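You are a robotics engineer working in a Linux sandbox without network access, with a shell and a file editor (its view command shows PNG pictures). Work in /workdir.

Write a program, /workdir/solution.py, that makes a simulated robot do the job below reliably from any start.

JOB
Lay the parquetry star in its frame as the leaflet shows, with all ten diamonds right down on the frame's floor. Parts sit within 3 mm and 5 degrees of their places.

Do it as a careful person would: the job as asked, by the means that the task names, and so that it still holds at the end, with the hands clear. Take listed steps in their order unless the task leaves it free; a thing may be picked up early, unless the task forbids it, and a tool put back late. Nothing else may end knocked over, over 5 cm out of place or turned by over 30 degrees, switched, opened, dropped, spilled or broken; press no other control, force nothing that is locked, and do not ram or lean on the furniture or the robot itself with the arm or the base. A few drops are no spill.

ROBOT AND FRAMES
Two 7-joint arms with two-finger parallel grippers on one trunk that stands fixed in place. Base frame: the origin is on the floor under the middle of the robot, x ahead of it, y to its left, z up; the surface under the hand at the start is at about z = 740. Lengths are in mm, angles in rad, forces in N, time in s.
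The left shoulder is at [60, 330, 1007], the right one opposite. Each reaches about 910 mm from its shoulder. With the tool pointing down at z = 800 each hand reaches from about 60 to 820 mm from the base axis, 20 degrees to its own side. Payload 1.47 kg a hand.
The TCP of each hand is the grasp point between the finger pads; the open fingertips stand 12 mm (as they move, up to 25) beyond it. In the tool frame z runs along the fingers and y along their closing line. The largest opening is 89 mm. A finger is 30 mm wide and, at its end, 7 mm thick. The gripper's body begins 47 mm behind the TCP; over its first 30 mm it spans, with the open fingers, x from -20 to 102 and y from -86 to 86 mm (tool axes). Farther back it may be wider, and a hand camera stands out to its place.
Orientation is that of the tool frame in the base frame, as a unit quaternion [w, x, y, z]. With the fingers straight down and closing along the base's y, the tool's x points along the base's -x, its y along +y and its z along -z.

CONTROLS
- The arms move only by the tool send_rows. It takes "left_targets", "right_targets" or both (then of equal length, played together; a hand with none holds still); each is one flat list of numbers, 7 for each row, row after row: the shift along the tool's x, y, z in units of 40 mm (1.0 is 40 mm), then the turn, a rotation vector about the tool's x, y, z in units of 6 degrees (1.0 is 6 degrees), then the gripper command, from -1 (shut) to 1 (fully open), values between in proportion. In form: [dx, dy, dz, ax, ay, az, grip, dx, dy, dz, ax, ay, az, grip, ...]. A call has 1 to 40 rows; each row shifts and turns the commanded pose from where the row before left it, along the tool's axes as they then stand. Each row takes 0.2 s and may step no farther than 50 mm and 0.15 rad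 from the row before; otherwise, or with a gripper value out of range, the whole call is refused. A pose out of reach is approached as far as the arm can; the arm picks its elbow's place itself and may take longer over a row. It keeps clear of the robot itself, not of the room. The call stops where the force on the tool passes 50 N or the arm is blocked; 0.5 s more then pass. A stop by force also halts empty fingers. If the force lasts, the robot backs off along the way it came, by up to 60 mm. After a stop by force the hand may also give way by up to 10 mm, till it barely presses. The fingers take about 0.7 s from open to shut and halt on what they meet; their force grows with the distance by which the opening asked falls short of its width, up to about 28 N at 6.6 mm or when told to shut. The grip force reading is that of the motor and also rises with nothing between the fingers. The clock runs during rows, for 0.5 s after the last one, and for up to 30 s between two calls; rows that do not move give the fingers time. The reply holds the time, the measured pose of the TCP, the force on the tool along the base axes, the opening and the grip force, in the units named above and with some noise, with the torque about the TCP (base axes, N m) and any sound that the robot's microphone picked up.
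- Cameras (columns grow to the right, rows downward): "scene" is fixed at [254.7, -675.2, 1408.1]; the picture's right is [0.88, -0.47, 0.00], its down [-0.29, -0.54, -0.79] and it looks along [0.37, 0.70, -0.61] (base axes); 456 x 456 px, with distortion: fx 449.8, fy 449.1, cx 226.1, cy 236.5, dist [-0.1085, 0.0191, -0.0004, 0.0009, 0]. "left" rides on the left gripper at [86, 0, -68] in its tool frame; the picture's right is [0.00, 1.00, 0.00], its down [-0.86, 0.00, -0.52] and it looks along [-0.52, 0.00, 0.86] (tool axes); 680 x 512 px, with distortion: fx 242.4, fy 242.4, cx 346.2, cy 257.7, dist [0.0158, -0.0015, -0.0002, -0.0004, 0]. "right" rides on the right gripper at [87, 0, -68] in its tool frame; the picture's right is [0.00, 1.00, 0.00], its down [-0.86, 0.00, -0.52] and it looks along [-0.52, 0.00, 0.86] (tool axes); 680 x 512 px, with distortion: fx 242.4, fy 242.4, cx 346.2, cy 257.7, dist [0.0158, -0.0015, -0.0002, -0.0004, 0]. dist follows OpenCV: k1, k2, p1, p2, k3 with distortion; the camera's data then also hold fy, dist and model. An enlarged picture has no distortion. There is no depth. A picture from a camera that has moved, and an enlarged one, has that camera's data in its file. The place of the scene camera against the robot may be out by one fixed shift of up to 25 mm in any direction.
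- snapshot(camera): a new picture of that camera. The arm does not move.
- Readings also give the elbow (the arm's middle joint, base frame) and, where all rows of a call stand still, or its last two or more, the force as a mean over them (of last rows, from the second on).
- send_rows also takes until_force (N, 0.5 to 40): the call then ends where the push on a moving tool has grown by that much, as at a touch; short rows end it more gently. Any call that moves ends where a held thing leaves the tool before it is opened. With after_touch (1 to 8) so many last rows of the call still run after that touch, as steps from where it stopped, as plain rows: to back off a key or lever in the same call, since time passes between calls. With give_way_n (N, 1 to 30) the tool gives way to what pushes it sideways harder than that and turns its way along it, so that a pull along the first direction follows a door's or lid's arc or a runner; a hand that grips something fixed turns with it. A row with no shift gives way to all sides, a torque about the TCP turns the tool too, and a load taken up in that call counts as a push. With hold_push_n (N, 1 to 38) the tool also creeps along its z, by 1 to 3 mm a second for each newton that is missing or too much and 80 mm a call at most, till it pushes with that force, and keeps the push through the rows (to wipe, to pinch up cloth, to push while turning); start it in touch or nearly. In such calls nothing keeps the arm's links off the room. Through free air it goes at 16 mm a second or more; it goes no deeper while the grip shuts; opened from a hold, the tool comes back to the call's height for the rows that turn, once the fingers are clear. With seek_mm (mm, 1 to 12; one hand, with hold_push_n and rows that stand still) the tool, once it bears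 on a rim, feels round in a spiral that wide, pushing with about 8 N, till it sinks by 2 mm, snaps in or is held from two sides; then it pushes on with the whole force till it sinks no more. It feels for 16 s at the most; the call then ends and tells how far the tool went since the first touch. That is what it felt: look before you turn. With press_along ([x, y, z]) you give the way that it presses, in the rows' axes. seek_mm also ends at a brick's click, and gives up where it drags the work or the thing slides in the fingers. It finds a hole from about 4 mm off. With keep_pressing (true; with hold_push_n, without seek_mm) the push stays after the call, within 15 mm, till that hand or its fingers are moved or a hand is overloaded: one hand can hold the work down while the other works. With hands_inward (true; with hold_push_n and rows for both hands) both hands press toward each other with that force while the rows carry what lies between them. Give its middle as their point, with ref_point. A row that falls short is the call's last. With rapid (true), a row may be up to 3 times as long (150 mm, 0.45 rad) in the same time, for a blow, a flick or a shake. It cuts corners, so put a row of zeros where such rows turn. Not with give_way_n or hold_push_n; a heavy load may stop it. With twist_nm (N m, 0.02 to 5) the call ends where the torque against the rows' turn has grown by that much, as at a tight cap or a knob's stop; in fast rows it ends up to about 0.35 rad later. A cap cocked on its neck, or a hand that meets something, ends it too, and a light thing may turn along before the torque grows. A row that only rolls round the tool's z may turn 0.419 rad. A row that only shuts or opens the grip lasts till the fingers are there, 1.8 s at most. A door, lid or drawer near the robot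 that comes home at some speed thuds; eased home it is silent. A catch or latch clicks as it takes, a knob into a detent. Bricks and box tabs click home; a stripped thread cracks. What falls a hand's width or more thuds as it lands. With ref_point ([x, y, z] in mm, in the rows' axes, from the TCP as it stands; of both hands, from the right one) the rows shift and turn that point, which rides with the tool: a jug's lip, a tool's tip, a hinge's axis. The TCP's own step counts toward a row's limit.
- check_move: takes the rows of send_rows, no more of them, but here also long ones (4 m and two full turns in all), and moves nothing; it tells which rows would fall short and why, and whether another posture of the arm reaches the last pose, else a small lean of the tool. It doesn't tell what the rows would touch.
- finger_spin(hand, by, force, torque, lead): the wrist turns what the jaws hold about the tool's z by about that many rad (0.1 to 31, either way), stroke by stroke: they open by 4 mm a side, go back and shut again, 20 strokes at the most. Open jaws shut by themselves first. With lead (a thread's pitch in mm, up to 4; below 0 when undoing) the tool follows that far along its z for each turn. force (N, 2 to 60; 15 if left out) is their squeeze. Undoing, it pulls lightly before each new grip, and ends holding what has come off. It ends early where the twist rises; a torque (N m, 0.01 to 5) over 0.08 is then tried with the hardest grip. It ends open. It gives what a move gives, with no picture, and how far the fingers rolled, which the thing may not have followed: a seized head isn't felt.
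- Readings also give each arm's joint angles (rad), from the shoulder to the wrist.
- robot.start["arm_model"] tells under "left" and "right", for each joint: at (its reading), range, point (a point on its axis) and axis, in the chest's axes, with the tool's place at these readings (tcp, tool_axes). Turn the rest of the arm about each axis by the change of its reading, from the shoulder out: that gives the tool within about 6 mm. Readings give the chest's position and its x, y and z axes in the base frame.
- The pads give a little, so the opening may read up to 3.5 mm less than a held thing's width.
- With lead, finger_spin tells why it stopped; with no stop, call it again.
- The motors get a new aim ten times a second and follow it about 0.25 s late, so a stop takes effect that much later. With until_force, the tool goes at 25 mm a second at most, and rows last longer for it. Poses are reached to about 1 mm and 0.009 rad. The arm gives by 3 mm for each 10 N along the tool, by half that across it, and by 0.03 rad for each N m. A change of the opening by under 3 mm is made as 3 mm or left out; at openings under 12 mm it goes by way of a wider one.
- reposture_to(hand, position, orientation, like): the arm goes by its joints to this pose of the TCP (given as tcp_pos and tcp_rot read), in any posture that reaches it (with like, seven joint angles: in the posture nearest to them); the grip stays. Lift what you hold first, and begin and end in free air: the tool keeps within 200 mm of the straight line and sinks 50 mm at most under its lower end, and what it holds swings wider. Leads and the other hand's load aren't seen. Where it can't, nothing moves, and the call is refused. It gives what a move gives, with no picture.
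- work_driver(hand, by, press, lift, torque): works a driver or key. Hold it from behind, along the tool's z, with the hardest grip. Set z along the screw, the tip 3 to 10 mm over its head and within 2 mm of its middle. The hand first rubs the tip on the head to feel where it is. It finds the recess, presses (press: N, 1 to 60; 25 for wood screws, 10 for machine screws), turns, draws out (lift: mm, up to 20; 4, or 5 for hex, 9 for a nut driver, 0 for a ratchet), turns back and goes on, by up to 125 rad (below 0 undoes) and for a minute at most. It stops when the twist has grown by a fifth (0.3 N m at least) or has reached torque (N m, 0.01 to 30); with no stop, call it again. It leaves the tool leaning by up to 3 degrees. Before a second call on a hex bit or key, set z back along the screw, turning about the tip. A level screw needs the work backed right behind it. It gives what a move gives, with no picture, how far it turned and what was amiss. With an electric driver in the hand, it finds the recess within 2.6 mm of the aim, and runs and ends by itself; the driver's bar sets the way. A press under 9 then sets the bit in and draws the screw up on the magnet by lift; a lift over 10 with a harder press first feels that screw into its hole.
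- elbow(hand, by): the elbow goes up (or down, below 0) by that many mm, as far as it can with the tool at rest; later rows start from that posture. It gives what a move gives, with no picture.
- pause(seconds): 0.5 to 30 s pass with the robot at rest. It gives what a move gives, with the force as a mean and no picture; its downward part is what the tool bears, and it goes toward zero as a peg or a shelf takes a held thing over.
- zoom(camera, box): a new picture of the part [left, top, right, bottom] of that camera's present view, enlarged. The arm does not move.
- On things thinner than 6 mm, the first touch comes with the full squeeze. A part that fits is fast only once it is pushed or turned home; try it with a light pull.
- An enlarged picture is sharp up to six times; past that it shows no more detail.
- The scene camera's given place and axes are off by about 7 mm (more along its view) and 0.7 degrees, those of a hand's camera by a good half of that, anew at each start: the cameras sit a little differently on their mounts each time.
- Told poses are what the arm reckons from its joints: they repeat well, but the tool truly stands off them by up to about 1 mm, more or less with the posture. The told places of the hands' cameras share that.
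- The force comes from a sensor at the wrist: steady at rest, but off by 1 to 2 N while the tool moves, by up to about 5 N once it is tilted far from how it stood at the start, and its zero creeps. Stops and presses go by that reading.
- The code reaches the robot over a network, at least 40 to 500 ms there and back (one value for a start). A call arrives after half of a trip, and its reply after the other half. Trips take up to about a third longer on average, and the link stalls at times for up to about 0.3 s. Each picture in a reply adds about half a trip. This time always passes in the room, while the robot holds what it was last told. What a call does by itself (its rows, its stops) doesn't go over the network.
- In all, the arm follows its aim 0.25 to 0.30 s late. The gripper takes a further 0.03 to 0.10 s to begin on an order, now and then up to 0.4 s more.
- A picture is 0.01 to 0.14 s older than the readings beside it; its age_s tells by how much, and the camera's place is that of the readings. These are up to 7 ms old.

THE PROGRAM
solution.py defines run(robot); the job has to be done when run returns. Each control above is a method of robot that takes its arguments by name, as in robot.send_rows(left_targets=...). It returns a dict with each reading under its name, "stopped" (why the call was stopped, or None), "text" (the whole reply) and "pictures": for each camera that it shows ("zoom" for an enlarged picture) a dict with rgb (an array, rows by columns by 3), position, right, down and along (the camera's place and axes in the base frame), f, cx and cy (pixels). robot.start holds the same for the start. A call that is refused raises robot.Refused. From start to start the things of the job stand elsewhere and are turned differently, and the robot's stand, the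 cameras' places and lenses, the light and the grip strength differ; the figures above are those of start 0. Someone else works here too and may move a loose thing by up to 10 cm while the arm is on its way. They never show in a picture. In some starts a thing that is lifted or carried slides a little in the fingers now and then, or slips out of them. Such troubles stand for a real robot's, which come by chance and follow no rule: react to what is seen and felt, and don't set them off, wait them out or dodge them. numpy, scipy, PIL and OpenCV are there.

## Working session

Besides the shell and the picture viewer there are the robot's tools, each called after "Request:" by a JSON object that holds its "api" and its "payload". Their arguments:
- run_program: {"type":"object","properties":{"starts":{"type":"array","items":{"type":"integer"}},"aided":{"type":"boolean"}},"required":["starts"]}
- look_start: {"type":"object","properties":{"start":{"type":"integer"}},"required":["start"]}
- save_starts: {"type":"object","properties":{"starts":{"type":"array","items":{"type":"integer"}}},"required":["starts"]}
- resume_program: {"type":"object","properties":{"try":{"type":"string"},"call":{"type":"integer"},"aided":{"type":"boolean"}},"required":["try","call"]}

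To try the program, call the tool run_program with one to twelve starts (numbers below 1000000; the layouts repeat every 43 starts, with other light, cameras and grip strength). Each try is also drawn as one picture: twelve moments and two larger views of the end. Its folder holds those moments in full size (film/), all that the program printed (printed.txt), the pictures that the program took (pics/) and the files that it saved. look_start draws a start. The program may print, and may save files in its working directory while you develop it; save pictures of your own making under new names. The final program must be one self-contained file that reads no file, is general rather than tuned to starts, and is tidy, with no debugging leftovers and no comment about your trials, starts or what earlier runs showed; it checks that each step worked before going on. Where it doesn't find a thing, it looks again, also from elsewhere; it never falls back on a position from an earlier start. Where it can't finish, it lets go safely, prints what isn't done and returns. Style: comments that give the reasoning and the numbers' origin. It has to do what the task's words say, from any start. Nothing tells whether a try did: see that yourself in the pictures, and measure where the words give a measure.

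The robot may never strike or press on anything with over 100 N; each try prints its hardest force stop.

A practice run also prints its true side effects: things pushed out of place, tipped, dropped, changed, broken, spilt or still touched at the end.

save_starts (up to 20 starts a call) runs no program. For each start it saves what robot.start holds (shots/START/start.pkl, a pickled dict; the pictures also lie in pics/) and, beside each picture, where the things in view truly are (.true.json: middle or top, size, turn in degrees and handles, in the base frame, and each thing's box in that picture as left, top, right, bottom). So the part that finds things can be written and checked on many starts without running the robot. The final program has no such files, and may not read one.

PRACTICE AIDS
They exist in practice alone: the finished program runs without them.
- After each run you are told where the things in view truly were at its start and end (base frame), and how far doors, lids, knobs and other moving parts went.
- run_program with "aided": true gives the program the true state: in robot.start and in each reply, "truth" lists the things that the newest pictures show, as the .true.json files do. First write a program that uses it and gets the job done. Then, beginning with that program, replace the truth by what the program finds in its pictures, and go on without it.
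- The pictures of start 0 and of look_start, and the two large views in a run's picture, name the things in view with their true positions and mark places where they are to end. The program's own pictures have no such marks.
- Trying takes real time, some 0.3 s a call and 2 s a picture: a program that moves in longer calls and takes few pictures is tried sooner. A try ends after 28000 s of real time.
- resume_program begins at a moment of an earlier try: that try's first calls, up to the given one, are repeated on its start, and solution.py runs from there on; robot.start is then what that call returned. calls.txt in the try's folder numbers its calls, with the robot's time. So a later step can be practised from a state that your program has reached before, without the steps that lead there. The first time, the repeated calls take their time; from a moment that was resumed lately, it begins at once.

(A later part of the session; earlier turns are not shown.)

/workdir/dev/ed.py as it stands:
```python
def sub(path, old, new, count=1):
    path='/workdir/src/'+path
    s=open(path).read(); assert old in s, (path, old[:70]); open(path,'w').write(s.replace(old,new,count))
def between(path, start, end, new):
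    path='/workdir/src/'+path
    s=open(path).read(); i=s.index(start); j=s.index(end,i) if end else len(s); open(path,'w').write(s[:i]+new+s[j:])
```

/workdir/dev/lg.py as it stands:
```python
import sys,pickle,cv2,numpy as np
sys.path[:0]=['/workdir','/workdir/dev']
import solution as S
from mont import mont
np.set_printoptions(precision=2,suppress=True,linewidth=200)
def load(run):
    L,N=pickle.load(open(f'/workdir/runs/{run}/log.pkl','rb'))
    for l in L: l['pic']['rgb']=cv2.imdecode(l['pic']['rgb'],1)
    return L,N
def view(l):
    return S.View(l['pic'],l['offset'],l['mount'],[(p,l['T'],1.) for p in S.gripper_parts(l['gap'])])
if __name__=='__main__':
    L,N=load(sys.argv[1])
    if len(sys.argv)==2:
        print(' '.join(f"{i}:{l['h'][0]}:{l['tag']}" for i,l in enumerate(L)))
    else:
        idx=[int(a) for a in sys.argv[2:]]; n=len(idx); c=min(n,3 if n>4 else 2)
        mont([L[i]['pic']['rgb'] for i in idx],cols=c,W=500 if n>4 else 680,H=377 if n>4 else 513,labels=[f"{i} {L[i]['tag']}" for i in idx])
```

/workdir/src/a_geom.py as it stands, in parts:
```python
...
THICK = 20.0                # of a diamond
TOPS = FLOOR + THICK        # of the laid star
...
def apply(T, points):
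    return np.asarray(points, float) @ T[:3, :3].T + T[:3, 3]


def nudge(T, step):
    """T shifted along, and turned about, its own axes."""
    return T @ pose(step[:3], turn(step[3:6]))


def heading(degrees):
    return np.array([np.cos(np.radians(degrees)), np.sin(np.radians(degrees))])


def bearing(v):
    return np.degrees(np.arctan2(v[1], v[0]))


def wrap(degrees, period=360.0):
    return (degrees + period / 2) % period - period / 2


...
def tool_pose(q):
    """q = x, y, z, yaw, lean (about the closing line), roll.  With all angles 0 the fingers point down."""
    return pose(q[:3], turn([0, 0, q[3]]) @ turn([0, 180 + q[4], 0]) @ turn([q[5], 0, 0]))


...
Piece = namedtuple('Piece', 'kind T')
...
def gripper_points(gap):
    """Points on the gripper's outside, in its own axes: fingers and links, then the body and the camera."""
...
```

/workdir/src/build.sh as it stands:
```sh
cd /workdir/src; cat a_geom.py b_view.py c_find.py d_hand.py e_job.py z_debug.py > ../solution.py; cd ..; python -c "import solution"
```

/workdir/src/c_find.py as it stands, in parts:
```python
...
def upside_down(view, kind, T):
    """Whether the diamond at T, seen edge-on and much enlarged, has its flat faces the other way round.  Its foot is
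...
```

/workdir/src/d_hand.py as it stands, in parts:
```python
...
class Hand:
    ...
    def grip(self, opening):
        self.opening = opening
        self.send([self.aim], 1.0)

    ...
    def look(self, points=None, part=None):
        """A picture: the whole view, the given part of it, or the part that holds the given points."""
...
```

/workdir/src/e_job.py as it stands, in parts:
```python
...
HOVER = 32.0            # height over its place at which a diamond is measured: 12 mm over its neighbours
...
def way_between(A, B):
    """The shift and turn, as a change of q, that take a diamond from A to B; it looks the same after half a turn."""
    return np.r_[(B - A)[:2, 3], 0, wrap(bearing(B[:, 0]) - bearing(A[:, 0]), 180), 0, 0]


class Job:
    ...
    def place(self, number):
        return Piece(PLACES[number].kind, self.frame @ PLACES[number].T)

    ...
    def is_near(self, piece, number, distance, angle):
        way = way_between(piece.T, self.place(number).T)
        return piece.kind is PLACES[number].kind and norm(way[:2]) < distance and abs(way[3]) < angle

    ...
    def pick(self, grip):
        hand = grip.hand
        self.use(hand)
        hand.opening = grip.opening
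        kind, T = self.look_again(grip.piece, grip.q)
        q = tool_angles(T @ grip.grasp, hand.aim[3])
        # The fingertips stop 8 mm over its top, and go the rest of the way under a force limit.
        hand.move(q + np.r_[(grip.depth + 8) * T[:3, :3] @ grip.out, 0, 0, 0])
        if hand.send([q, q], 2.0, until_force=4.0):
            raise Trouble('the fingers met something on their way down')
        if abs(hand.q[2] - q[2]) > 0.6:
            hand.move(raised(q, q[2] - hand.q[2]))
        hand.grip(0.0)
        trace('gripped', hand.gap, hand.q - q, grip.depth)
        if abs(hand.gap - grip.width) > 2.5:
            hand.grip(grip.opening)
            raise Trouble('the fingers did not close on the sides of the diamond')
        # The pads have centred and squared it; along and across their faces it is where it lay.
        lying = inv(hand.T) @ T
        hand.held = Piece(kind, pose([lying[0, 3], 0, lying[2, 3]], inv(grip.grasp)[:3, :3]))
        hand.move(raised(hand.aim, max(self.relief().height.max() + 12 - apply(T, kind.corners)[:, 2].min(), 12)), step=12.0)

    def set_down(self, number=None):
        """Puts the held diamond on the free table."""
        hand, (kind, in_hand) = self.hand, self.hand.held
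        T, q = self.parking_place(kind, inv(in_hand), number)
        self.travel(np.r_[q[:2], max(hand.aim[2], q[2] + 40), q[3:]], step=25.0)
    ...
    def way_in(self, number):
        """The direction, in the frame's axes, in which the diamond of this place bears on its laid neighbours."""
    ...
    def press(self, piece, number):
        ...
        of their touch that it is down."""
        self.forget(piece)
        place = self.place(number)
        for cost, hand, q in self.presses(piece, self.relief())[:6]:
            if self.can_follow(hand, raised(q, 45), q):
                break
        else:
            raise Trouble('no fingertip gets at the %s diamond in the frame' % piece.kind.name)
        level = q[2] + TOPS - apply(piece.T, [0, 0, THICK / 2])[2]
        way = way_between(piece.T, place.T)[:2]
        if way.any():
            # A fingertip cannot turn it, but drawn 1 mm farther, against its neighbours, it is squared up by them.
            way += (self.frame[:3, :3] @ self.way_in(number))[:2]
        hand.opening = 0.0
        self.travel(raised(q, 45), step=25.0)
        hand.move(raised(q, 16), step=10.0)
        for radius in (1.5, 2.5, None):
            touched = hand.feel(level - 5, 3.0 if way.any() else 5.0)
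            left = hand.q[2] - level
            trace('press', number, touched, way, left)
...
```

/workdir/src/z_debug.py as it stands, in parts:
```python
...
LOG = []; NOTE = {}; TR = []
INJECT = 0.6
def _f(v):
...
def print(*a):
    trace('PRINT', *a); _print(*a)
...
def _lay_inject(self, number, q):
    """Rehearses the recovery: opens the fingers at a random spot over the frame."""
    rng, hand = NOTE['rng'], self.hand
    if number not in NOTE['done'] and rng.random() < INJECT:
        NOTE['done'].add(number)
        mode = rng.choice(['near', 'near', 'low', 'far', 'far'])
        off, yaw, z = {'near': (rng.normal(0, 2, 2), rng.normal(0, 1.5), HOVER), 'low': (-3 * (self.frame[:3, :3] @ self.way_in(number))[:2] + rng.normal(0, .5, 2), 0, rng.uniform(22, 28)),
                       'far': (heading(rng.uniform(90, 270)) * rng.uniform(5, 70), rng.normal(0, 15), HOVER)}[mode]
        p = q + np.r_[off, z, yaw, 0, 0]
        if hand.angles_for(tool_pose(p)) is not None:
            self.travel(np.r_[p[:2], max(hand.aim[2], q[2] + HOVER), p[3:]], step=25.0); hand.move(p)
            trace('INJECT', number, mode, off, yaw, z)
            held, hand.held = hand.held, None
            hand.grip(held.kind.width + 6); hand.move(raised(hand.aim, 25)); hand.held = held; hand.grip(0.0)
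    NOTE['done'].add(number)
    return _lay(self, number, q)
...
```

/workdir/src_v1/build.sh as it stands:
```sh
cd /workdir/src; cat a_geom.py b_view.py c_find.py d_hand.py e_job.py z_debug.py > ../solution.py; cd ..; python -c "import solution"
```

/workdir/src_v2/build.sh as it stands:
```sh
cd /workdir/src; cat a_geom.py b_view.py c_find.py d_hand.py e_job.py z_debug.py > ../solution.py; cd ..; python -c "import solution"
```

```bash
cd /workdir && PYTHONPATH=dev python - <<'EOF'
from ed import *
sub('e_job.py',"level = q[2] + TOPS - apply(piece.T, [0, 0, THICK / 2])[2]","level = q[2] + TOPS - apply(tool_pose(q), gripper_points(0))[:, 2].min()")
sub('e_job.py','''12)), step=12.0)

    def set_down''','''12)), step=12.0)
        T = hand.T @ hand.held.T
        if grip.width == THICK and upside_down(hand.look(apply(T, kind.corners)), kind, T):
            hand.held = Piece(kind, nudge(hand.held.T, [0, 0, 0, 180, 0, 0]))

    def set_down''')
sub('z_debug.py',"mode = rng.choice(['near', 'near', 'low', 'far', 'far'])","mode = rng.choice(MODES)")
sub('z_debug.py',"INJECT = 0.6","INJECT = 0.0; MODES = ['near', 'near', 'low', 'far', 'far', 'tumble']")
sub('z_debug.py',"'far': (heading(","'tumble': (heading(rng.uniform(90, 270)) * rng.uniform(40, 130), rng.normal(0, 15), HOVER + 15),\n                       'far': (heading(")
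sub('z_debug.py',"p = q + np.r_[off, z, yaw, 0, 0]","p = q + np.r_[off, z, yaw, 0, (mode == 'tumble') * rng.choice([-42, 42])]")
sub('z_debug.py',"-3 * (self.frame[:3, :3] @ self.way_in(number))[:2]","-rng.uniform(1, 3) * (self.frame[:3, :3] @ self.way_in(number))[:2]")
EOF
cd dev; python mkres.py 014_start4 44
```

```text
['c304']
```

Request:
{"api": "resume_program", "payload": {"try": "014_start4", "call": 304, "aided": true}}

```text
start 4: the program ran to its end; ended at 825 s after 131 calls; force stops 0; side effects: none; picture: runs/021_start4/film.png
truly, at the start (base frame, mm): broad diamond middle [461.0, 122.0, 750.0], turned -82.0 degrees; broad diamond middle [664.0, 328.0, 750.0], turned 175.0 degrees; broad diamond middle [662.0, 217.0, 750.0], turned -87.0 degrees; broad diamond middle [778.0, 176.0, 750.0], turned -106.0 degrees; broad diamond middle [763.0, 308.0, 750.0], turned -99.0 degrees; slim diamond middle [536.0, -190.0, 750.0], turned -107.0 degrees; slim diamond middle [643.0, -323.0, 750.0], turned -80.0 degrees; slim diamond middle [663.0, -167.0, 750.0], turned -88.0 degrees; slim diamond middle [770.0, -180.0, 750.0], turned -99.0 degrees; slim diamond middle [738.0, -253.0, 750.0], turned -82.0 degrees; brass finial middle [538.0, 540.0, 895.0], turned -180.0 degrees; drawer front middle [585.0, -415.0, 808.0], turned 0.0 degrees; spindle middle [584.0, 540.0, 816.0], turned -180.0 degrees; divider middle [645.0, -415.0, 800.0], turned 0.0 degrees; top rail middle [650.0, 540.0, 868.0], turned 180.0 degrees; spindle middle [628.0, 540.0, 816.0], turned 180.0 degrees
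truly, at the end (base frame, mm): broad diamond middle [668.0, -23.0, 761.0], turned -125.0 degrees; broad diamond middle [623.0, 38.0, 761.0], turned -161.0 degrees; broad diamond middle [668.0, 24.0, 761.0], turned -53.0 degrees; broad diamond middle [623.0, -38.0, 761.0], turned -17.0 degrees; broad diamond middle [595.0, 0.0, 761.0], turned -90.0 degrees; slim diamond middle [701.0, 0.0, 761.0], turned -180.0 degrees; slim diamond middle [655.0, -62.0, 761.0], turned -71.0 degrees; slim diamond middle [656.0, 62.0, 761.0], turned -107.0 degrees; slim diamond middle [583.0, -38.0, 761.0], turned -143.0 degrees; slim diamond middle [583.0, 39.0, 761.0], turned 144.0 degrees; brass finial middle [538.0, 540.0, 895.0], turned -180.0 degrees; drawer front middle [585.0, -415.0, 808.0], turned 0.0 degrees; spindle middle [584.0, 540.0, 816.0], turned -180.0 degrees; divider middle [645.0, -415.0, 800.0], turned 0.0 degrees; top rail middle [650.0, 540.0, 868.0], turned 180.0 degrees; spindle middle [628.0, 540.0, 816.0], turned 180.0 degrees
The star is laid.
```

```bash
cd /workdir && grep "coax\|shove\|PRINT\|fetch\|slide\|OFF\|press" runs/021_start4/trace.txt | cut -c1-170 | head -22; cd dev; python mkres.py 014_start7 67
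```

```text
c9 p3 coax 6 [656.4 62.2 767.2] 15.07 [-1.7 1.0 -1.1]
c14 p3 shoved None [-2.4 -7.2] [-0.2 -0.5 0.2 0.0 0.0 -0.2] [-0.1 -0.3 -0.6]
c19 p5 coax 6 [655.0 61.1 760.7] 0.02 [-0.3 2.0 -0.9]
c23 p5 press 6 True [-0.6 1.1] -0.30
c26 p5 press 6 True [0.0 0.0] -0.20
c29 p6 coax 6 [653.7 61.6 761.0] 0.00 [1.0 1.6 -0.9]
c33 p6 press 6 True [0.7 0.6] -0.20
c36 p6 press 6 True [0.0 0.0] -0.10
c57 p9 OFF [0.1 1.1 2.5 -0.2 0.1 -0.0]
c66 p9 press 7 True [0.0 0.0] 0.10
c92 p12 press 8 True [0.0 0.0] -0.00
c96 p13 slide right 24.42 [641.6 -321.8 784.1 -80.0 -0.0 -0.0] ((0 10) (0 20))
c127 p17 press 9 True [0.0 0.0] 0.10
c131 p18 PRINT The star is laid.
['c485']
```

Request:
{"api": "resume_program", "payload": {"try": "014_start7", "call": 485, "aided": true}}

```text
start 7: the program ran to its end; ended at 1097 s after 79 calls; force stops 0; side effects: none; picture: runs/022_start7/film.png
truly, at the start (base frame, mm): broad diamond middle [558.0, 127.0, 750.0], turned -78.0 degrees; broad diamond middle [569.0, 245.0, 750.0], turned -104.0 degrees; broad diamond middle [663.0, 154.0, 750.0], turned -81.0 degrees; broad diamond middle [770.0, 130.0, 750.0], turned -99.0 degrees; broad diamond middle [720.0, 255.0, 750.0], turned -99.0 degrees; slim diamond middle [571.0, -216.0, 750.0], turned -69.0 degrees; slim diamond middle [516.0, -327.0, 750.0], turned 168.0 degrees; slim diamond middle [633.0, -291.0, 750.0], turned -89.0 degrees; slim diamond middle [705.0, -222.0, 750.0], turned -108.0 degrees; slim diamond middle [749.0, -368.0, 750.0], turned 54.0 degrees; brass finial middle [538.0, 490.0, 895.0], turned -180.0 degrees; drawer front middle [585.0, -465.0, 808.0], turned 0.0 degrees; ten-sided frame middle [635.0, -50.0, 752.0], turned -90.0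 degrees; spindle middle [584.0, 490.0, 816.0], turned -180.0 degrees; top rail middle [650.0, 490.0, 868.0], turned 180.0 degrees; lower drawer side middle [620.0, -680.0, 755.0], turned -90.0 degrees
truly, at the end (base frame, mm): broad diamond middle [624.0, -88.0, 761.0], turned -17.0 degrees; broad diamond middle [669.0, -74.0, 761.0], turned -126.0 degrees; broad diamond middle [669.0, -26.0, 761.0], turned -54.0 degrees; broad diamond middle [596.0, -49.0, 761.0], turned -89.0 degrees; broad diamond middle [624.0, -11.0, 761.0], turned 19.0 degrees; slim diamond middle [583.0, -11.0, 761.0], turned -36.0 degrees; slim diamond middle [701.0, -49.0, 761.0], turned -180.0 degrees; slim diamond middle [582.0, -88.0, 761.0], turned -144.0 degrees; slim diamond middle [656.0, 13.0, 761.0], turned -108.0 degrees; slim diamond middle [656.0, -112.0, 761.0], turned 108.0 degrees; brass finial middle [538.0, 490.0, 895.0], turned -180.0 degrees; spindle middle [584.0, 490.0, 816.0], turned -180.0 degrees; drawer front middle [585.0, -465.0, 808.0], turned 0.0 degrees; top rail middle [650.0, 490.0, 868.0], turned 180.0 degrees; spindle middle [628.0, 490.0, 816.0], turned 180.0 degrees; divider middle [645.0, -465.0, 800.0], turned 0.0 degrees
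Trying again: the diamond slipped out of the fingers
The star is laid.
```

```bash
cd /workdir && grep "coax\|shove\|PRINT\|fetch\|slide\|OFF\|press\|lay\|gripped\|STOP" runs/022_start7/trace.txt | cut -c1-170 | head -22; cat dev/sm.py | head -40
```

```text
c9 p3 coax 8 [581.1 -88.0 770.4] 26.57 [1.0 -0.2 -2.4]
c14 p3 shoved None [7.8 5.5] [-1.9 -0.6 -0.1 0.0 0.1 -0.1] [-3.3 -1.6 -0.5]
c19 p5 coax 8 [582.7 -87.2 766.6] 9.30 [-0.6 -1.0 -0.1]
c23 p5 press 8 True [0.2 -0.4] 0.20
c26 p5 press 8 True [0.0 0.0] 0.00
c29 p6 coax 8 [583.0 -89.8 760.9] 0.01 [-0.9 1.6 0.2]
c33 p6 press 8 True [-0.1 2.2] 0.10
c36 p6 press 8 True [0.0 0.0] 0.00
c41 p7 lay 9 right 27.23 [746.1 -365.7 779.8 -54.3 -8.1 -0.1] [651.5 -112.9 790.3 -0.8 -8.0 0.0]
c47 p8 gripped 28.80 [-0.4 -0.7 0.3 -0.2 -0.0 -0.1] 5.50
c49 p8 STOPPED stopped in row 9 (right hand): the held thing left the tool; the commanded pose is now the measured one
c49 p8 PRINT Trying again: the diamond slipped out of the fingers
c56 p11 lay 9 right 9.82 [695.2 -224.1 778.1 -168.8 -0.1 -0.2] [655.0 -113.0 789.5 -144.8 0.0 0.0]
c61 p12 gripped 28.80 [-0.0 0.2 0.6 -0.2 -0.1 -0.2] 6.50
c75 p13 press 9 True [0.0 0.0] 0.20
c79 p14 PRINT The star is laid.
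# summary of runs from their traces: python sm.py RUN [start [from_call to_call]]
import sys,glob,re
last=""
for d in sorted(glob.glob(f'/workdir/runs/{sys.argv[1]}_start'+(sys.argv[2] if len(sys.argv)>2 else '*'))):
    try: T=open(d+'/trace.txt').read().splitlines()
    except Exception: print(d,'no trace'); continue
    print('==',d.split('/')[-1],len(T))
    lo,hi=(int(sys.argv[3]),int(sys.argv[4])) if len(sys.argv)>4 else (0,9999)
    for t in T:
        w=t.split()
        if len(w)<3 or not re.match(r'c\d+',w[0]): print('   ',t[:150]); continue
        if not lo<=int(w[0][1:])<=hi: continue
        if 'slipped out' in t and 'INJECT' in last: continue
        if w[2] in ('PRINT','STOPPED','SHORT','TEXT','OFF','INJECT','coax','caught','fetch','slide','topple','flip') or (w[2]=='press' and abs(float(w[-1]))>1) or (w[2]=='set_down' and abs(float(w[5]))>2): print('  ',t.replace('PRINT Trying again:','!')[:130]); last=t
```

```bash
cd /workdir && PYTHONPATH=dev python - <<'EOF'
from ed import *
sub('e_job.py','''        way = way_between(piece.T, place.T)[:2]
        if way.any():
''','''        way = way_between(piece.T, place.T)[:2]
        if not self.is_near(piece, number, np.inf, 2.0):
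''')
EOF
sh src/build.sh; ls runs/022_start7; cat > dev/ev.py <<'EOF'
# end check of aided runs from the last logged truth: python ev.py RUN
from lg import *
import glob
for d in sorted(glob.glob(f'/workdir/runs/{sys.argv[1]}_start*'),key=lambda d:int(d.split('start')[-1])):
    L,N=pickle.load(open(d+'/log.pkl','rb')); tr=[l for l in L if l['tag']=='inspect'][-1]['truth']
    f=np.array([t for t in tr if 'frame' in t['name']][0]['centre'][:2]); E=[]
    for kind,T in S.PLACES:
        c=[t for t in tr if t['name'].startswith(kind.name)]; b=min(c,key=lambda t:np.linalg.norm(t['centre'][:2]-f-T[:2,3]))
        E.append((np.linalg.norm(b['centre'][:2]-f-T[:2,3]),abs(S.wrap(b['yaw']+90-S.bearing(T[:,0]),180)),abs(b['centre'][2]-761),b['tilt']))
    print(d.split('/')[-1],'worst mm, deg, dz, tilt',np.max(E,0),'pics',len(L),'calls',N['calls'])
EOF
python dev/ev.py 02[012]
```

```text
calls.txt
film
film.png
log.pkl
pics
printed.txt
solution.py
trace.txt
020_start2 worst mm, deg, dz, tilt [  1.1   1.    0.  180. ] pics 28 calls 184
021_start4 worst mm, deg, dz, tilt [1.09 1.   0.   0.  ] pics 19 calls 131
022_start7 worst mm, deg, dz, tilt [1.15 1.   0.   0.  ] pics 15 calls 79
```

Request:
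{"api": "run_program", "payload": {"starts": [9,10,11,12,13,14,15,17,18,19,20,21], "aided": true}}

```text
start 9: the program ran to its end; ended at 584 s after 322 calls; force stops 0; side effects: none; picture: runs/023_start9/film.png
truly, at the start (base frame, mm): broad diamond middle [522.0, 224.0, 750.0], turned -85.0 degrees; broad diamond middle [385.0, 239.0, 750.0], turned -47.0 degrees; broad diamond middle [598.0, 323.0, 750.0], turned -71.0 degrees; broad diamond middle [715.0, 224.0, 750.0], turned -98.0 degrees; broad diamond middle [720.0, 342.0, 750.0], turned -95.0 degrees; slim diamond middle [394.0, -79.0, 750.0], turned -56.0 degrees; slim diamond middle [564.0, -244.0, 750.0], turned 94.0 degrees; slim diamond middle [531.0, -159.0, 750.0], turned -105.0 degrees; slim diamond middle [724.0, -138.0, 750.0], turned -29.0 degrees; slim diamond middle [681.0, -270.0, 750.0], turned -79.0 degrees; ten-sided frame middle [585.0, 50.0, 752.0], turned -90.0 degrees; drawer front middle [535.0, -365.0, 808.0], turned 0.0 degrees; divider middle [595.0, -365.0, 800.0], turned 0.0 degrees; brass finial middle [488.0, 590.0, 895.0], turned -180.0 degrees; divider middle [645.0, -365.0, 800.0], turned 0.0 degrees; slotted block middle [620.0, -365.0, 755.0], turned 0.0 degrees
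truly, at the end (base frame, mm): broad diamond middle [618.0, 26.0, 761.0], turned -126.0 degrees; broad diamond middle [546.0, 51.0, 761.0], turned -90.0 degrees; broad diamond middle [618.0, 74.0, 761.0], turned -54.0 degrees; broad diamond middle [573.0, 89.0, 761.0], turned 18.0 degrees; broad diamond middle [573.0, 13.0, 761.0], turned -18.0 degrees; slim diamond middle [606.0, 113.0, 761.0], turned 72.0 degrees; slim diamond middle [532.0, 88.0, 761.0], turned 144.0 degrees; slim diamond middle [650.0, 51.0, 761.0], turned -180.0 degrees; slim diamond middle [533.0, 12.0, 761.0], turned 35.0 degrees; slim diamond middle [605.0, -12.0, 761.0], turned -71.0 degrees; drawer front middle [535.0, -365.0, 808.0], turned 0.0 degrees; brass finial middle [488.0, 590.0, 895.0], turned -180.0 degrees; divider middle [595.0, -365.0, 800.0], turned 0.0 degrees; spindle middle [534.0, 590.0, 816.0], turned -180.0 degrees; divider middle [645.0, -365.0, 800.0], turned 0.0 degrees; slotted block middle [620.0, -365.0, 755.0], turned 0.0 degrees
Trying again: the diamond has slid in the fingers
Trying again: the diamond slipped out of the fingers
The star is laid.

start 10: the program ran to its end; ended at 718 s after 360 calls; force stops 0; side effects: none; picture: runs/023_start10/film.png
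truly, at the start (base frame, mm): broad diamond middle [568.0, 281.0, 750.0], turned -89.0 degrees; broad diamond middle [467.0, 289.0, 750.0], turned -89.0 degrees; broad diamond middle [671.0, 338.0, 750.0], turned -99.0 degrees; broad diamond middle [772.0, 275.0, 750.0], turned -96.0 degrees; broad diamond middle [688.0, 451.0, 750.0], turned -70.0 degrees; slim diamond middle [504.0, -87.0, 750.0], turned -57.0 degrees; slim diamond middle [651.0, -218.0, 750.0], turned -105.0 degrees; slim diamond middle [661.0, -96.0, 750.0], turned -106.0 degrees; slim diamond middle [770.0, -80.0, 750.0], turned -99.0 degrees; slim diamond middle [767.0, -196.0, 750.0], turned -82.0 degrees; drawer front middle [585.0, -315.0, 808.0], turned 0.0 degrees; divider middle [645.0, -315.0, 800.0], turned 0.0 degrees; ten-sided frame middle [635.0, 100.0, 752.0], turned -90.0 degrees; divider middle [695.0, -315.0, 800.0], turned 0.0 degrees; slotted block middle [670.0, -315.0, 755.0], turned 0.0 degrees; drawer back middle [745.0, -315.0, 808.0], turned 0.0 degrees
truly, at the end (base frame, mm): broad diamond middle [595.0, 101.0, 761.0], turned -90.0 degrees; broad diamond middle [668.0, 76.0, 761.0], turned -126.0 degrees; broad diamond middle [623.0, 139.0, 761.0], turned -162.0 degrees; broad diamond middle [623.0, 62.0, 761.0], turned -18.0 degrees; broad diamond middle [668.0, 124.0, 761.0], turned -54.0 degrees; slim diamond middle [701.0, 101.0, 761.0], turned 0.0 degrees; slim diamond middle [655.0, 38.0, 761.0], turned 108.0 degrees; slim diamond middle [655.0, 162.0, 761.0], turned -108.0 degrees; slim diamond middle [583.0, 62.0, 761.0], turned -144.0 degrees; slim diamond middle [582.0, 138.0, 761.0], turned 144.0 degrees; drawer front middle [585.0, -315.0, 808.0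], turned 0.0 degrees; brass finial middle [538.0, 640.0, 895.0], turned -180.0 degrees; divider middle [645.0, -315.0, 800.0], turned 0.0 degrees; divider middle [695.0, -315.0, 800.0], turned 0.0 degrees; lower drawer side middle [620.0, -530.0, 755.0], turned -90.0 degrees; slotted block middle [670.0, -315.0, 755.0], turned 0.0 degrees
Trying again: the diamond slipped out of the fingers
Trying again: the diamond slipped out of the fingers
The star is laid.

start 11: the program ran to its end; ended at 545 s after 316 calls; force stops 0; side effects: none; picture: runs/023_start11/film.png
truly, at the start (base frame, mm): broad diamond middle [527.0, 184.0, 750.0], turned -93.0 degrees; broad diamond middle [496.0, 271.0, 750.0], turned -109.0 degrees; broad diamond middle [662.0, 204.0, 750.0], turned -91.0 degrees; broad diamond middle [779.0, 180.0, 750.0], turned -103.0 degrees; broad diamond middle [658.0, 322.0, 750.0], turned -92.0 degrees; slim diamond middle [530.0, -186.0, 750.0], turned -83.0 degrees; slim diamond middle [654.0, -315.0, 750.0], turned -110.0 degrees; slim diamond middle [642.0, -249.0, 750.0], turned -87.0 degrees; slim diamond middle [656.0, -187.0, 750.0], turned -107.0 degrees; slim diamond middle [767.0, -287.0, 750.0], turned -86.0 degrees; ten-sided frame middle [635.0, 0.0, 752.0], turned -90.0 degrees; brass finial middle [538.0, 540.0, 895.0], turned -180.0 degrees; drawer front middle [585.0, -415.0, 808.0], turned 0.0 degrees; divider middle [645.0, -415.0, 800.0], turned 0.0 degrees; spindle middle [584.0, 540.0, 816.0], turned -180.0 degrees; divider middle [695.0, -415.0, 800.0], turned 0.0 degrees
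truly, at the end (base frame, mm): broad diamond middle [667.0, -24.0, 761.0], turned -126.0 degrees; broad diamond middle [623.0, 38.0, 761.0], turned -162.0 degrees; broad diamond middle [667.0, 23.0, 761.0], turned -54.0 degrees; broad diamond middle [623.0, -39.0, 761.0], turned -18.0 degrees; broad diamond middle [595.0, 0.0, 761.0], turned -90.0 degrees; slim diamond middle [700.0, -1.0, 761.0], turned 1.0 degrees; slim diamond middle [656.0, -62.0, 761.0], turned -72.0 degrees; slim diamond middle [583.0, 38.0, 761.0], turned -36.0 degrees; slim diamond middle [657.0, 61.0, 761.0], turned -108.0 degrees; slim diamond middle [582.0, -38.0, 761.0], turned -144.0 degrees; brass finial middle [538.0, 540.0, 895.0], turned -180.0 degrees; drawer front middle [585.0, -415.0, 808.0], turned 0.0 degrees; spindle middle [584.0, 540.0, 816.0], turned -180.0 degrees; divider middle [645.0, -415.0, 800.0], turned 0.0 degrees; top rail middle [650.0, 540.0, 868.0], turned 180.0 degrees; spindle middle [628.0, 540.0, 816.0], turned 180.0 degrees
Trying again: the fingers did not close on the sides of the diamond
The star is laid.

start 12: the program ran to its end; ended at 558 s after 318 calls; force stops 0; side effects: none; picture: runs/023_start12/film.png
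truly, at the start (base frame, mm): broad diamond middle [454.0, 161.0, 750.0], turned -50.0 degrees; broad diamond middle [548.0, 313.0, 750.0], turned -82.0 degrees; broad diamond middle [623.0, 202.0, 750.0], turned -85.0 degrees; broad diamond middle [720.0, 180.0, 750.0], turned -99.0 degrees; broad diamond middle [670.0, 303.0, 750.0], turned -88.0 degrees; slim diamond middle [441.0, -157.0, 750.0], turned -120.0 degrees; slim diamond middle [439.0, -272.0, 750.0], turned -146.0 degrees; slim diamond middle [572.0, -190.0, 750.0], turned -115.0 degrees; slim diamond middle [688.0, -194.0, 750.0], turned -120.0 degrees; slim diamond middle [714.0, -322.0, 750.0], turned -96.0 degrees; ten-sided frame middle [585.0, 0.0, 752.0], turned -90.0 degrees; drawer front middle [535.0, -415.0, 808.0], turned 0.0 degrees; divider middle [595.0, -415.0, 800.0], turned 0.0 degrees; spindle middle [534.0, 540.0, 816.0], turned -180.0 degrees; divider middle [645.0, -415.0, 800.0], turned 0.0 degrees; top rail middle [600.0, 540.0, 868.0], turned 180.0 degrees
truly, at the end (base frame, mm): broad diamond middle [618.0, -24.0, 761.0], turned -126.0 degrees; broad diamond middle [618.0, 23.0, 761.0], turned -54.0 degrees; broad diamond middle [573.0, 38.0, 761.0], turned -162.0 degrees; broad diamond middle [573.0, -38.0, 761.0], turned -18.0 degrees; broad diamond middle [545.0, 0.0, 761.0], turned -90.0 degrees; slim diamond middle [650.0, 0.0, 761.0], turned 180.0 degrees; slim diamond middle [532.0, 38.0, 761.0], turned 144.0 degrees; slim diamond middle [604.0, 62.0, 761.0], turned -108.0 degrees; slim diamond middle [532.0, -39.0, 761.0], turned -144.0 degrees; slim diamond middle [606.0, -62.0, 761.0], turned -72.0 degrees; drawer front middle [535.0, -415.0, 808.0],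 turned 0.0 degrees; spindle middle [534.0, 540.0, 816.0], turned -180.0 degrees; divider middle [595.0, -415.0, 800.0], turned 0.0 degrees; top rail middle [600.0, 540.0, 868.0], turned 180.0 degrees; spindle middle [578.0, 540.0, 816.0], turned 180.0 degrees; divider middle [645.0, -415.0, 800.0], turned 0.0 degrees
The star is laid.

start 13: the program ran to its end; ended at 526 s after 323 calls; force stops 0; side effects: none; picture: runs/023_start13/film.png
truly, at the start (base frame, mm): broad diamond middle [506.0, 172.0, 750.0], turned -82.0 degrees; broad diamond middle [466.0, 303.0, 750.0], turned -105.0 degrees; broad diamond middle [594.0, 281.0, 750.0], turned -102.0 degrees; broad diamond middle [712.0, 168.0, 750.0], turned 171.0 degrees; broad diamond middle [715.0, 286.0, 750.0], turned -107.0 degrees; slim diamond middle [506.0, -183.0, 750.0], turned -87.0 degrees; slim diamond middle [393.0, -165.0, 750.0], turned -55.0 degrees; slim diamond middle [489.0, -259.0, 750.0], turned -116.0 degrees; slim diamond middle [642.0, -195.0, 750.0], turned -112.0 degrees; slim diamond middle [711.0, -331.0, 750.0], turned -86.0 degrees; ten-sided frame middle [585.0, 0.0, 752.0], turned -90.0 degrees; drawer front middle [535.0, -415.0, 808.0], turned 0.0 degrees; divider middle [595.0, -415.0, 800.0], turned 0.0 degrees; brass finial middle [488.0, 540.0, 895.0], turned -180.0 degrees; divider middle [645.0, -415.0, 800.0], turned 0.0 degrees; slotted block middle [620.0, -415.0, 755.0], turned 0.0 degrees
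truly, at the end (base frame, mm): broad diamond middle [618.0, -24.0, 761.0], turned -126.0 degrees; broad diamond middle [573.0, 39.0, 761.0], turned -162.0 degrees; broad diamond middle [617.0, 24.0, 761.0], turned -54.0 degrees; broad diamond middle [572.0, -39.0, 761.0], turned 161.0 degrees; broad diamond middle [545.0, 0.0, 761.0], turned -91.0 degrees; slim diamond middle [650.0, 0.0, 761.0], turned 1.0 degrees; slim diamond middle [532.0, 38.0, 761.0], turned -37.0 degrees; slim diamond middle [532.0, -38.0, 761.0], turned -144.0 degrees; slim diamond middle [606.0, 62.0, 761.0], turned -108.0 degrees; slim diamond middle [606.0, -62.0, 761.0], turned -72.0 degrees; brass finial middle [488.0, 540.0, 895.0], turned -180.0 degrees; drawer front middle [535.0, -415.0, 808.0], turned 0.0 degrees; spindle middle [534.0, 540.0, 816.0], turned -180.0 degrees; divider middle [595.0, -415.0, 800.0], turned 0.0 degrees; top rail middle [600.0, 540.0, 868.0], turned 180.0 degrees; spindle middle [578.0, 540.0, 816.0], turned 180.0 degrees
The star is laid.

start 14: the program ran to its end; ended at 594 s after 358 calls; force stops 0; side effects: none; picture: runs/023_start14/film.png
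truly, at the start (base frame, mm): broad diamond middle [456.0, 212.0, 750.0], turned -66.0 degrees; broad diamond middle [494.0, 331.0, 750.0], turned -83.0 degrees; broad diamond middle [600.0, 276.0, 750.0], turned -82.0 degrees; broad diamond middle [716.0, 236.0, 750.0], turned -96.0 degrees; broad diamond middle [627.0, 364.0, 750.0], turned -84.0 degrees; slim diamond middle [500.0, -134.0, 750.0], turned -59.0 degrees; slim diamond middle [530.0, -237.0, 750.0], turned 10.0 degrees; slim diamond middle [625.0, -178.0, 750.0], turned -86.0 degrees; slim diamond middle [671.0, -107.0, 750.0], turned -101.0 degrees; slim diamond middle [681.0, -257.0, 750.0], turned -75.0 degrees; ten-sided frame middle [585.0, 50.0, 752.0], turned -90.0 degrees; drawer front middle [535.0, -365.0, 808.0], turned 0.0 degrees; divider middle [595.0, -365.0, 800.0], turned 0.0 degrees; brass finial middle [488.0, 590.0, 895.0], turned -180.0 degrees; divider middle [645.0, -365.0, 800.0], turned 0.0 degrees; slotted block middle [620.0, -365.0, 755.0], turned 0.0 degrees
truly, at the end (base frame, mm): broad diamond middle [618.0, 26.0, 761.0], turned -126.0 degrees; broad diamond middle [618.0, 74.0, 761.0], turned -54.0 degrees; broad diamond middle [573.0, 88.0, 761.0], turned -162.0 degrees; broad diamond middle [573.0, 12.0, 761.0], turned -18.0 degrees; broad diamond middle [545.0, 50.0, 761.0], turned -90.0 degrees; slim diamond middle [651.0, 49.0, 761.0], turned 0.0 degrees; slim diamond middle [532.0, 12.0, 761.0], turned 36.0 degrees; slim diamond middle [533.0, 89.0, 761.0], turned -36.0 degrees; slim diamond middle [606.0, 111.0, 761.0], turned -108.0 degrees; slim diamond middle [606.0, -12.0, 761.0], turned -72.0 degrees; drawer front middle [535.0, -365.0, 808.0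], turned 0.0 degrees; brass finial middle [488.0, 590.0, 895.0], turned -180.0 degrees; divider middle [595.0, -365.0, 800.0], turned 0.0 degrees; spindle middle [534.0, 590.0, 816.0], turned -180.0 degrees; divider middle [645.0, -365.0, 800.0], turned 0.0 degrees; top rail middle [600.0, 590.0, 868.0], turned 180.0 degrees
The star is laid.

start 15: the program ran to its end; ended at 610 s after 351 calls; force stops 0; side effects: none; picture: runs/023_start15/film.png
truly, at the start (base frame, mm): broad diamond middle [577.0, 221.0, 750.0], turned -89.0 degrees; broad diamond middle [508.0, 312.0, 750.0], turned -85.0 degrees; broad diamond middle [622.0, 309.0, 750.0], turned -72.0 degrees; broad diamond middle [779.0, 223.0, 750.0], turned -98.0 degrees; broad diamond middle [771.0, 322.0, 750.0], turned -77.0 degrees; slim diamond middle [488.0, -95.0, 750.0], turned -113.0 degrees; slim diamond middle [475.0, -215.0, 750.0], turned -171.0 degrees; slim diamond middle [656.0, -176.0, 750.0], turned -91.0 degrees; slim diamond middle [743.0, -106.0, 750.0], turned -93.0 degrees; slim diamond middle [669.0, -282.0, 750.0], turned -92.0 degrees; ten-sided frame middle [635.0, 50.0, 752.0], turned -90.0 degrees; drawer front middle [585.0, -365.0, 808.0], turned 0.0 degrees; brass finial middle [538.0, 590.0, 895.0], turned -180.0 degrees; divider middle [645.0, -365.0, 800.0], turned 0.0 degrees; spindle middle [584.0, 590.0, 816.0], turned -180.0 degrees; top rail middle [650.0, 590.0, 868.0], turned 180.0 degrees
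truly, at the end (base frame, mm): broad diamond middle [668.0, 27.0, 761.0], turned -126.0 degrees; broad diamond middle [623.0, 89.0, 761.0], turned -162.0 degrees; broad diamond middle [668.0, 74.0, 761.0], turned -54.0 degrees; broad diamond middle [595.0, 50.0, 761.0], turned -90.0 degrees; broad diamond middle [622.0, 12.0, 761.0], turned -18.0 degrees; slim diamond middle [656.0, 113.0, 761.0], turned -108.0 degrees; slim diamond middle [701.0, 50.0, 761.0], turned -180.0 degrees; slim diamond middle [581.0, 87.0, 761.0], turned -36.0 degrees; slim diamond middle [582.0, 11.0, 761.0], turned -144.0 degrees; slim diamond middle [656.0, -11.0, 761.0], turned -72.0 degrees; drawer front middle [585.0, -365.0, 808.0], turned 0.0 degrees; brass finial middle [538.0, 590.0, 895.0], turned -180.0 degrees; divider middle [645.0, -365.0, 800.0], turned 0.0 degrees; spindle middle [584.0, 590.0, 816.0], turned -180.0 degrees; divider middle [695.0, -365.0, 800.0], turned 0.0 degrees; top rail middle [650.0, 590.0, 868.0], turned 180.0 degrees
The star is laid.

start 17: the program ran to its end; ended at 553 s after 298 calls; force stops 0; side effects: none; picture: runs/023_start17/film.png
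truly, at the start (base frame, mm): broad diamond middle [520.0, 181.0, 750.0], turned -87.0 degrees; broad diamond middle [440.0, 291.0, 750.0], turned -70.0 degrees; broad diamond middle [576.0, 280.0, 750.0], turned -86.0 degrees; broad diamond middle [716.0, 178.0, 750.0], turned -94.0 degrees; broad diamond middle [688.0, 285.0, 750.0], turned -107.0 degrees; slim diamond middle [524.0, -163.0, 750.0], turned -85.0 degrees; slim diamond middle [445.0, -248.0, 750.0], turned -122.0 degrees; slim diamond middle [617.0, -268.0, 750.0], turned -88.0 degrees; slim diamond middle [715.0, -183.0, 750.0], turned -105.0 degrees; slim diamond middle [715.0, -293.0, 750.0], turned 27.0 degrees; drawer front middle [535.0, -415.0, 808.0], turned 0.0 degrees; divider middle [595.0, -415.0, 800.0], turned 0.0 degrees; divider middle [645.0, -415.0, 800.0], turned 0.0 degrees; drawer back middle [695.0, -415.0, 808.0], turned 0.0 degrees; slotted block middle [620.0, -415.0, 755.0], turned 0.0 degrees; ten-sided frame middle [585.0, 0.0, 752.0], turned -90.0 degrees
truly, at the end (base frame, mm): broad diamond middle [618.0, -23.0, 761.0], turned -126.0 degrees; broad diamond middle [618.0, 24.0, 761.0], turned -54.0 degrees; broad diamond middle [573.0, 38.0, 761.0], turned -162.0 degrees; broad diamond middle [573.0, -38.0, 761.0], turned -18.0 degrees; broad diamond middle [546.0, 0.0, 761.0], turned -90.0 degrees; slim diamond middle [605.0, 63.0, 761.0], turned -108.0 degrees; slim diamond middle [651.0, 0.0, 761.0], turned 180.0 degrees; slim diamond middle [532.0, 38.0, 761.0], turned -36.0 degrees; slim diamond middle [532.0, -38.0, 761.0], turned -145.0 degrees; slim diamond middle [606.0, -62.0, 761.0], turned -73.0 degrees; brass finial middle [488.0, 540.0, 895.0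], turned -180.0 degrees; drawer front middle [535.0, -415.0, 808.0], turned 0.0 degrees; spindle middle [534.0, 540.0, 816.0], turned -180.0 degrees; divider middle [595.0, -415.0, 800.0], turned 0.0 degrees; top rail middle [600.0, 540.0, 868.0], turned 180.0 degrees; spindle middle [578.0, 540.0, 816.0], turned 180.0 degrees
The star is laid.

start 18: the program ran to its end; ended at 626 s after 349 calls; force stops 0; side effects: none; picture: runs/023_start18/film.png
truly, at the start (base frame, mm): broad diamond middle [530.0, 230.0, 750.0], turned -82.0 degrees; broad diamond middle [398.0, 304.0, 750.0], turned 131.0 degrees; broad diamond middle [598.0, 326.0, 750.0], turned -108.0 degrees; broad diamond middle [692.0, 234.0, 750.0], turned -89.0 degrees; broad diamond middle [718.0, 357.0, 750.0], turned -82.0 degrees; slim diamond middle [438.0, -130.0, 750.0], turned -45.0 degrees; slim diamond middle [582.0, -261.0, 750.0], turned 97.0 degrees; slim diamond middle [616.0, -117.0, 750.0], turned -85.0 degrees; slim diamond middle [720.0, -130.0, 750.0], turned -99.0 degrees; slim diamond middle [705.0, -228.0, 750.0], turned -85.0 degrees; brass finial middle [488.0, 590.0, 895.0], turned -180.0 degrees; ten-sided frame middle [585.0, 50.0, 752.0], turned -90.0 degrees; spindle middle [534.0, 590.0, 816.0], turned -180.0 degrees; top rail middle [600.0, 590.0, 868.0], turned 180.0 degrees; spindle middle [578.0, 590.0, 816.0], turned 180.0 degrees; drawer front middle [535.0, -365.0, 808.0], turned 0.0 degrees
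truly, at the end (base frame, mm): broad diamond middle [618.0, 74.0, 761.0], turned -54.0 degrees; broad diamond middle [572.0, 12.0, 761.0], turned 162.0 degrees; broad diamond middle [618.0, 27.0, 761.0], turned -126.0 degrees; broad diamond middle [573.0, 89.0, 761.0], turned 17.0 degrees; broad diamond middle [545.0, 50.0, 761.0], turned -90.0 degrees; slim diamond middle [651.0, 50.0, 761.0], turned 0.0 degrees; slim diamond middle [605.0, -12.0, 761.0], turned 108.0 degrees; slim diamond middle [605.0, 112.0, 761.0], turned -109.0 degrees; slim diamond middle [531.0, 13.0, 761.0], turned -145.0 degrees; slim diamond middle [533.0, 89.0, 761.0], turned 144.0 degrees; drawer front middle [535.0, -365.0, 808.0], turned 0.0 degrees; brass finial middle [488.0, 590.0, 895.0], turned -180.0 degrees; divider middle [595.0, -365.0, 800.0], turned 0.0 degrees; spindle middle [534.0, 590.0, 816.0], turned -180.0 degrees; divider middle [645.0, -365.0, 800.0], turned 0.0 degrees; slotted block middle [620.0, -365.0, 755.0], turned 0.0 degrees
Trying again: the fingers met something on their way down
Trying again: the diamond has slid in the fingers
Trying again: the diamond has slid in the fingers
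Trying again: the diamond has slid in the fingers
The star is laid.

start 19: the program ran to its end; ended at 638 s after 380 calls; force stops 0; side effects: none; picture: runs/023_start19/film.png
truly, at the start (base frame, mm): broad diamond middle [499.0, 140.0, 750.0], turned -91.0 degrees; broad diamond middle [541.0, 260.0, 750.0], turned -116.0 degrees; broad diamond middle [613.0, 134.0, 750.0], turned -91.0 degrees; broad diamond middle [746.0, 135.0, 750.0], turned -88.0 degrees; broad diamond middle [720.0, 274.0, 750.0], turned -97.0 degrees; slim diamond middle [611.0, -228.0, 750.0], turned -97.0 degrees; slim diamond middle [499.0, -310.0, 750.0], turned -112.0 degrees; slim diamond middle [632.0, -309.0, 750.0], turned -89.0 degrees; slim diamond middle [757.0, -264.0, 750.0], turned -94.0 degrees; slim diamond middle [709.0, -382.0, 750.0], turned -82.0 degrees; ten-sided frame middle [635.0, -50.0, 752.0], turned -90.0 degrees; brass finial middle [538.0, 490.0, 895.0], turned -180.0 degrees; drawer front middle [585.0, -465.0, 808.0], turned 0.0 degrees; spindle middle [584.0, 490.0, 816.0], turned -180.0 degrees; top rail middle [650.0, 490.0, 868.0], turned 180.0 degrees; spindle middle [628.0, 490.0, 816.0], turned 180.0 degrees
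truly, at the end (base frame, mm): broad diamond middle [668.0, -74.0, 761.0], turned -126.0 degrees; broad diamond middle [623.0, -12.0, 761.0], turned -162.0 degrees; broad diamond middle [668.0, -27.0, 761.0], turned -54.0 degrees; broad diamond middle [595.0, -50.0, 761.0], turned -90.0 degrees; broad diamond middle [623.0, -88.0, 761.0], turned -18.0 degrees; slim diamond middle [582.0, -12.0, 761.0], turned -37.0 degrees; slim diamond middle [655.0, 12.0, 761.0], turned -108.0 degrees; slim diamond middle [701.0, -50.0, 761.0], turned 0.0 degrees; slim diamond middle [582.0, -88.0, 761.0], turned -144.0 degrees; slim diamond middle [655.0, -112.0, 761.0], turned -72.0 degrees; brass finial middle [538.0, 490.0, 895.0], turned -180.0 degrees; spindle middle [584.0, 490.0, 816.0], turned -180.0 degrees; drawer front middle [585.0, -465.0, 808.0], turned 0.0 degrees; top rail middle [650.0, 490.0, 868.0], turned 180.0 degrees; spindle middle [628.0, 490.0, 816.0], turned 180.0 degrees; divider middle [645.0, -465.0, 800.0], turned 0.0 degrees
Trying again: the diamond slipped out of the fingers
Trying again: the diamond has slid in the fingers
Trying again: the diamond has slid in the fingers
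Trying again: the slim diamond is not down on the floor of the frame
The star is laid.

start 20: the program ran to its end; ended at 636 s after 388 calls; force stops 0; side effects: none; picture: runs/023_start20/film.png
truly, at the start (base frame, mm): broad diamond middle [485.0, 119.0, 750.0], turned -79.0 degrees; broad diamond middle [641.0, 274.0, 750.0], turned -103.0 degrees; broad diamond middle [641.0, 176.0, 750.0], turned -102.0 degrees; broad diamond middle [761.0, 128.0, 750.0], turned -96.0 degrees; broad diamond middle [751.0, 233.0, 750.0], turned -57.0 degrees; slim diamond middle [550.0, -239.0, 750.0], turned -83.0 degrees; slim diamond middle [529.0, -360.0, 750.0], turned -71.0 degrees; slim diamond middle [646.0, -318.0, 750.0], turned -85.0 degrees; slim diamond middle [759.0, -261.0, 750.0], turned -85.0 degrees; slim diamond middle [733.0, -375.0, 750.0], turned -99.0 degrees; brass finial middle [538.0, 490.0, 895.0], turned -180.0 degrees; ten-sided frame middle [635.0, -50.0, 752.0], turned -90.0 degrees; spindle middle [584.0, 490.0, 816.0], turned -180.0 degrees; drawer front middle [585.0, -465.0, 808.0], turned 0.0 degrees; top rail middle [650.0, 490.0, 868.0], turned 180.0 degrees; spindle middle [628.0, 490.0, 816.0], turned 180.0 degrees
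truly, at the end (base frame, mm): broad diamond middle [668.0, -74.0, 761.0], turned -126.0 degrees; broad diamond middle [623.0, -12.0, 761.0], turned 18.0 degrees; broad diamond middle [668.0, -27.0, 761.0], turned -54.0 degrees; broad diamond middle [623.0, -89.0, 761.0], turned -18.0 degrees; broad diamond middle [595.0, -50.0, 761.0], turned -90.0 degrees; slim diamond middle [700.0, -50.0, 761.0], turned 0.0 degrees; slim diamond middle [582.0, -12.0, 761.0], turned -36.0 degrees; slim diamond middle [655.0, 12.0, 761.0], turned -108.0 degrees; slim diamond middle [582.0, -88.0, 761.0], turned -144.0 degrees; slim diamond middle [655.0, -112.0, 761.0], turned -72.0 degrees; brass finial middle [538.0, 490.0, 895.0], turned -180.0 degrees; spindle middle [584.0, 490.0, 816.0], turned -180.0 degrees; drawer front middle [585.0, -465.0, 808.0], turned 0.0 degrees; top rail middle [650.0, 490.0, 868.0], turned 180.0 degrees; spindle middle [628.0, 490.0, 816.0], turned 180.0 degrees; divider middle [645.0, -465.0, 800.0], turned 0.0 degrees
Trying again: the diamond has slid in the fingers
Trying again: the diamond does not go into its place
Trying again: the diamond has slid in the fingers
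The star is laid.

start 21: the program ran to its end; ended at 390 s after 215 calls; force stops 0; side effects: none; picture: runs/023_start21/film.png
truly, at the start (base frame, mm): broad diamond middle [503.0, 132.0, 750.0], turned -74.0 degrees; broad diamond middle [561.0, 279.0, 750.0], turned -92.0 degrees; broad diamond middle [615.0, 139.0, 750.0], turned -96.0 degrees; broad diamond middle [723.0, 134.0, 750.0], turned -96.0 degrees; broad diamond middle [671.0, 277.0, 750.0], turned -99.0 degrees; slim diamond middle [552.0, -213.0, 750.0], turned -93.0 degrees; slim diamond middle [440.0, -300.0, 750.0], turned 55.0 degrees; slim diamond middle [576.0, -327.0, 750.0], turned -97.0 degrees; slim diamond middle [699.0, -244.0, 750.0], turned -98.0 degrees; slim diamond middle [690.0, -364.0, 750.0], turned -80.0 degrees; brass finial middle [488.0, 490.0, 895.0], turned -180.0 degrees; ten-sided frame middle [585.0, -50.0, 752.0], turned -90.0 degrees; top rail middle [600.0, 490.0, 868.0], turned 180.0 degrees; drawer front middle [535.0, -465.0, 808.0], turned 0.0 degrees; spindle middle [534.0, 490.0, 816.0], turned -180.0 degrees; spindle middle [578.0, 490.0, 816.0], turned 180.0 degrees
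truly, at the end (base frame, mm): broad diamond middle [503.0, 132.0, 750.0], turned -74.0 degrees; broad diamond middle [561.0, 279.0, 750.0], turned -92.0 degrees; broad diamond middle [615.0, 139.0, 750.0], turned -96.0 degrees; broad diamond middle [723.0, 134.0, 750.0], turned -96.0 degrees; broad diamond middle [671.0, 277.0, 750.0], turned -99.0 degrees; slim diamond middle [552.0, -213.0, 750.0], turned -93.0 degrees; slim diamond middle [440.0, -300.0, 750.0], turned 55.0 degrees; slim diamond middle [576.0, -327.0, 750.0], turned -97.0 degrees; slim diamond middle [699.0, -244.0, 750.0], turned -98.0 degrees; slim diamond middle [690.0, -364.0, 750.0], turned -80.0 degrees; brass finial middle [488.0, 490.0, 895.0], turned -180.0 degrees; spindle middle [534.0, 490.0, 816.0], turned -180.0 degrees; drawer front middle [535.0, -465.0, 808.0], turned 0.0 degrees; top rail middle [600.0, 490.0, 868.0], turned 180.0 degrees; spindle middle [578.0, 490.0, 816.0], turned 180.0 degrees; divider middle [595.0, -465.0, 800.0], turned 0.0 degrees
Trying again: the left camera could not be calibrated
Trying again: the left camera could not be calibrated
Trying again: the left camera could not be calibrated
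Trying again: the left camera could not be calibrated
Trying again: the left camera could not be calibrated
Trying again: the left camera could not be calibrated
Trying again: the left camera could not be calibrated
Trying again: the left camera could not be calibrated
Trying again: the left camera could not be calibrated
Trying again: the left camera could not be calibrated
Trying again: the left camera could not be calibrated
Trying again: the left camera could not be calibrated
Trying again: the left camera could not be calibrated
Trying again: the left camera could not be calibrated
Trying again: the left camera could not be calibrated
Not done: no diamond lies true in places [1, 2, 3, 4, 5, 6, 7, 8, 9, 10].
```

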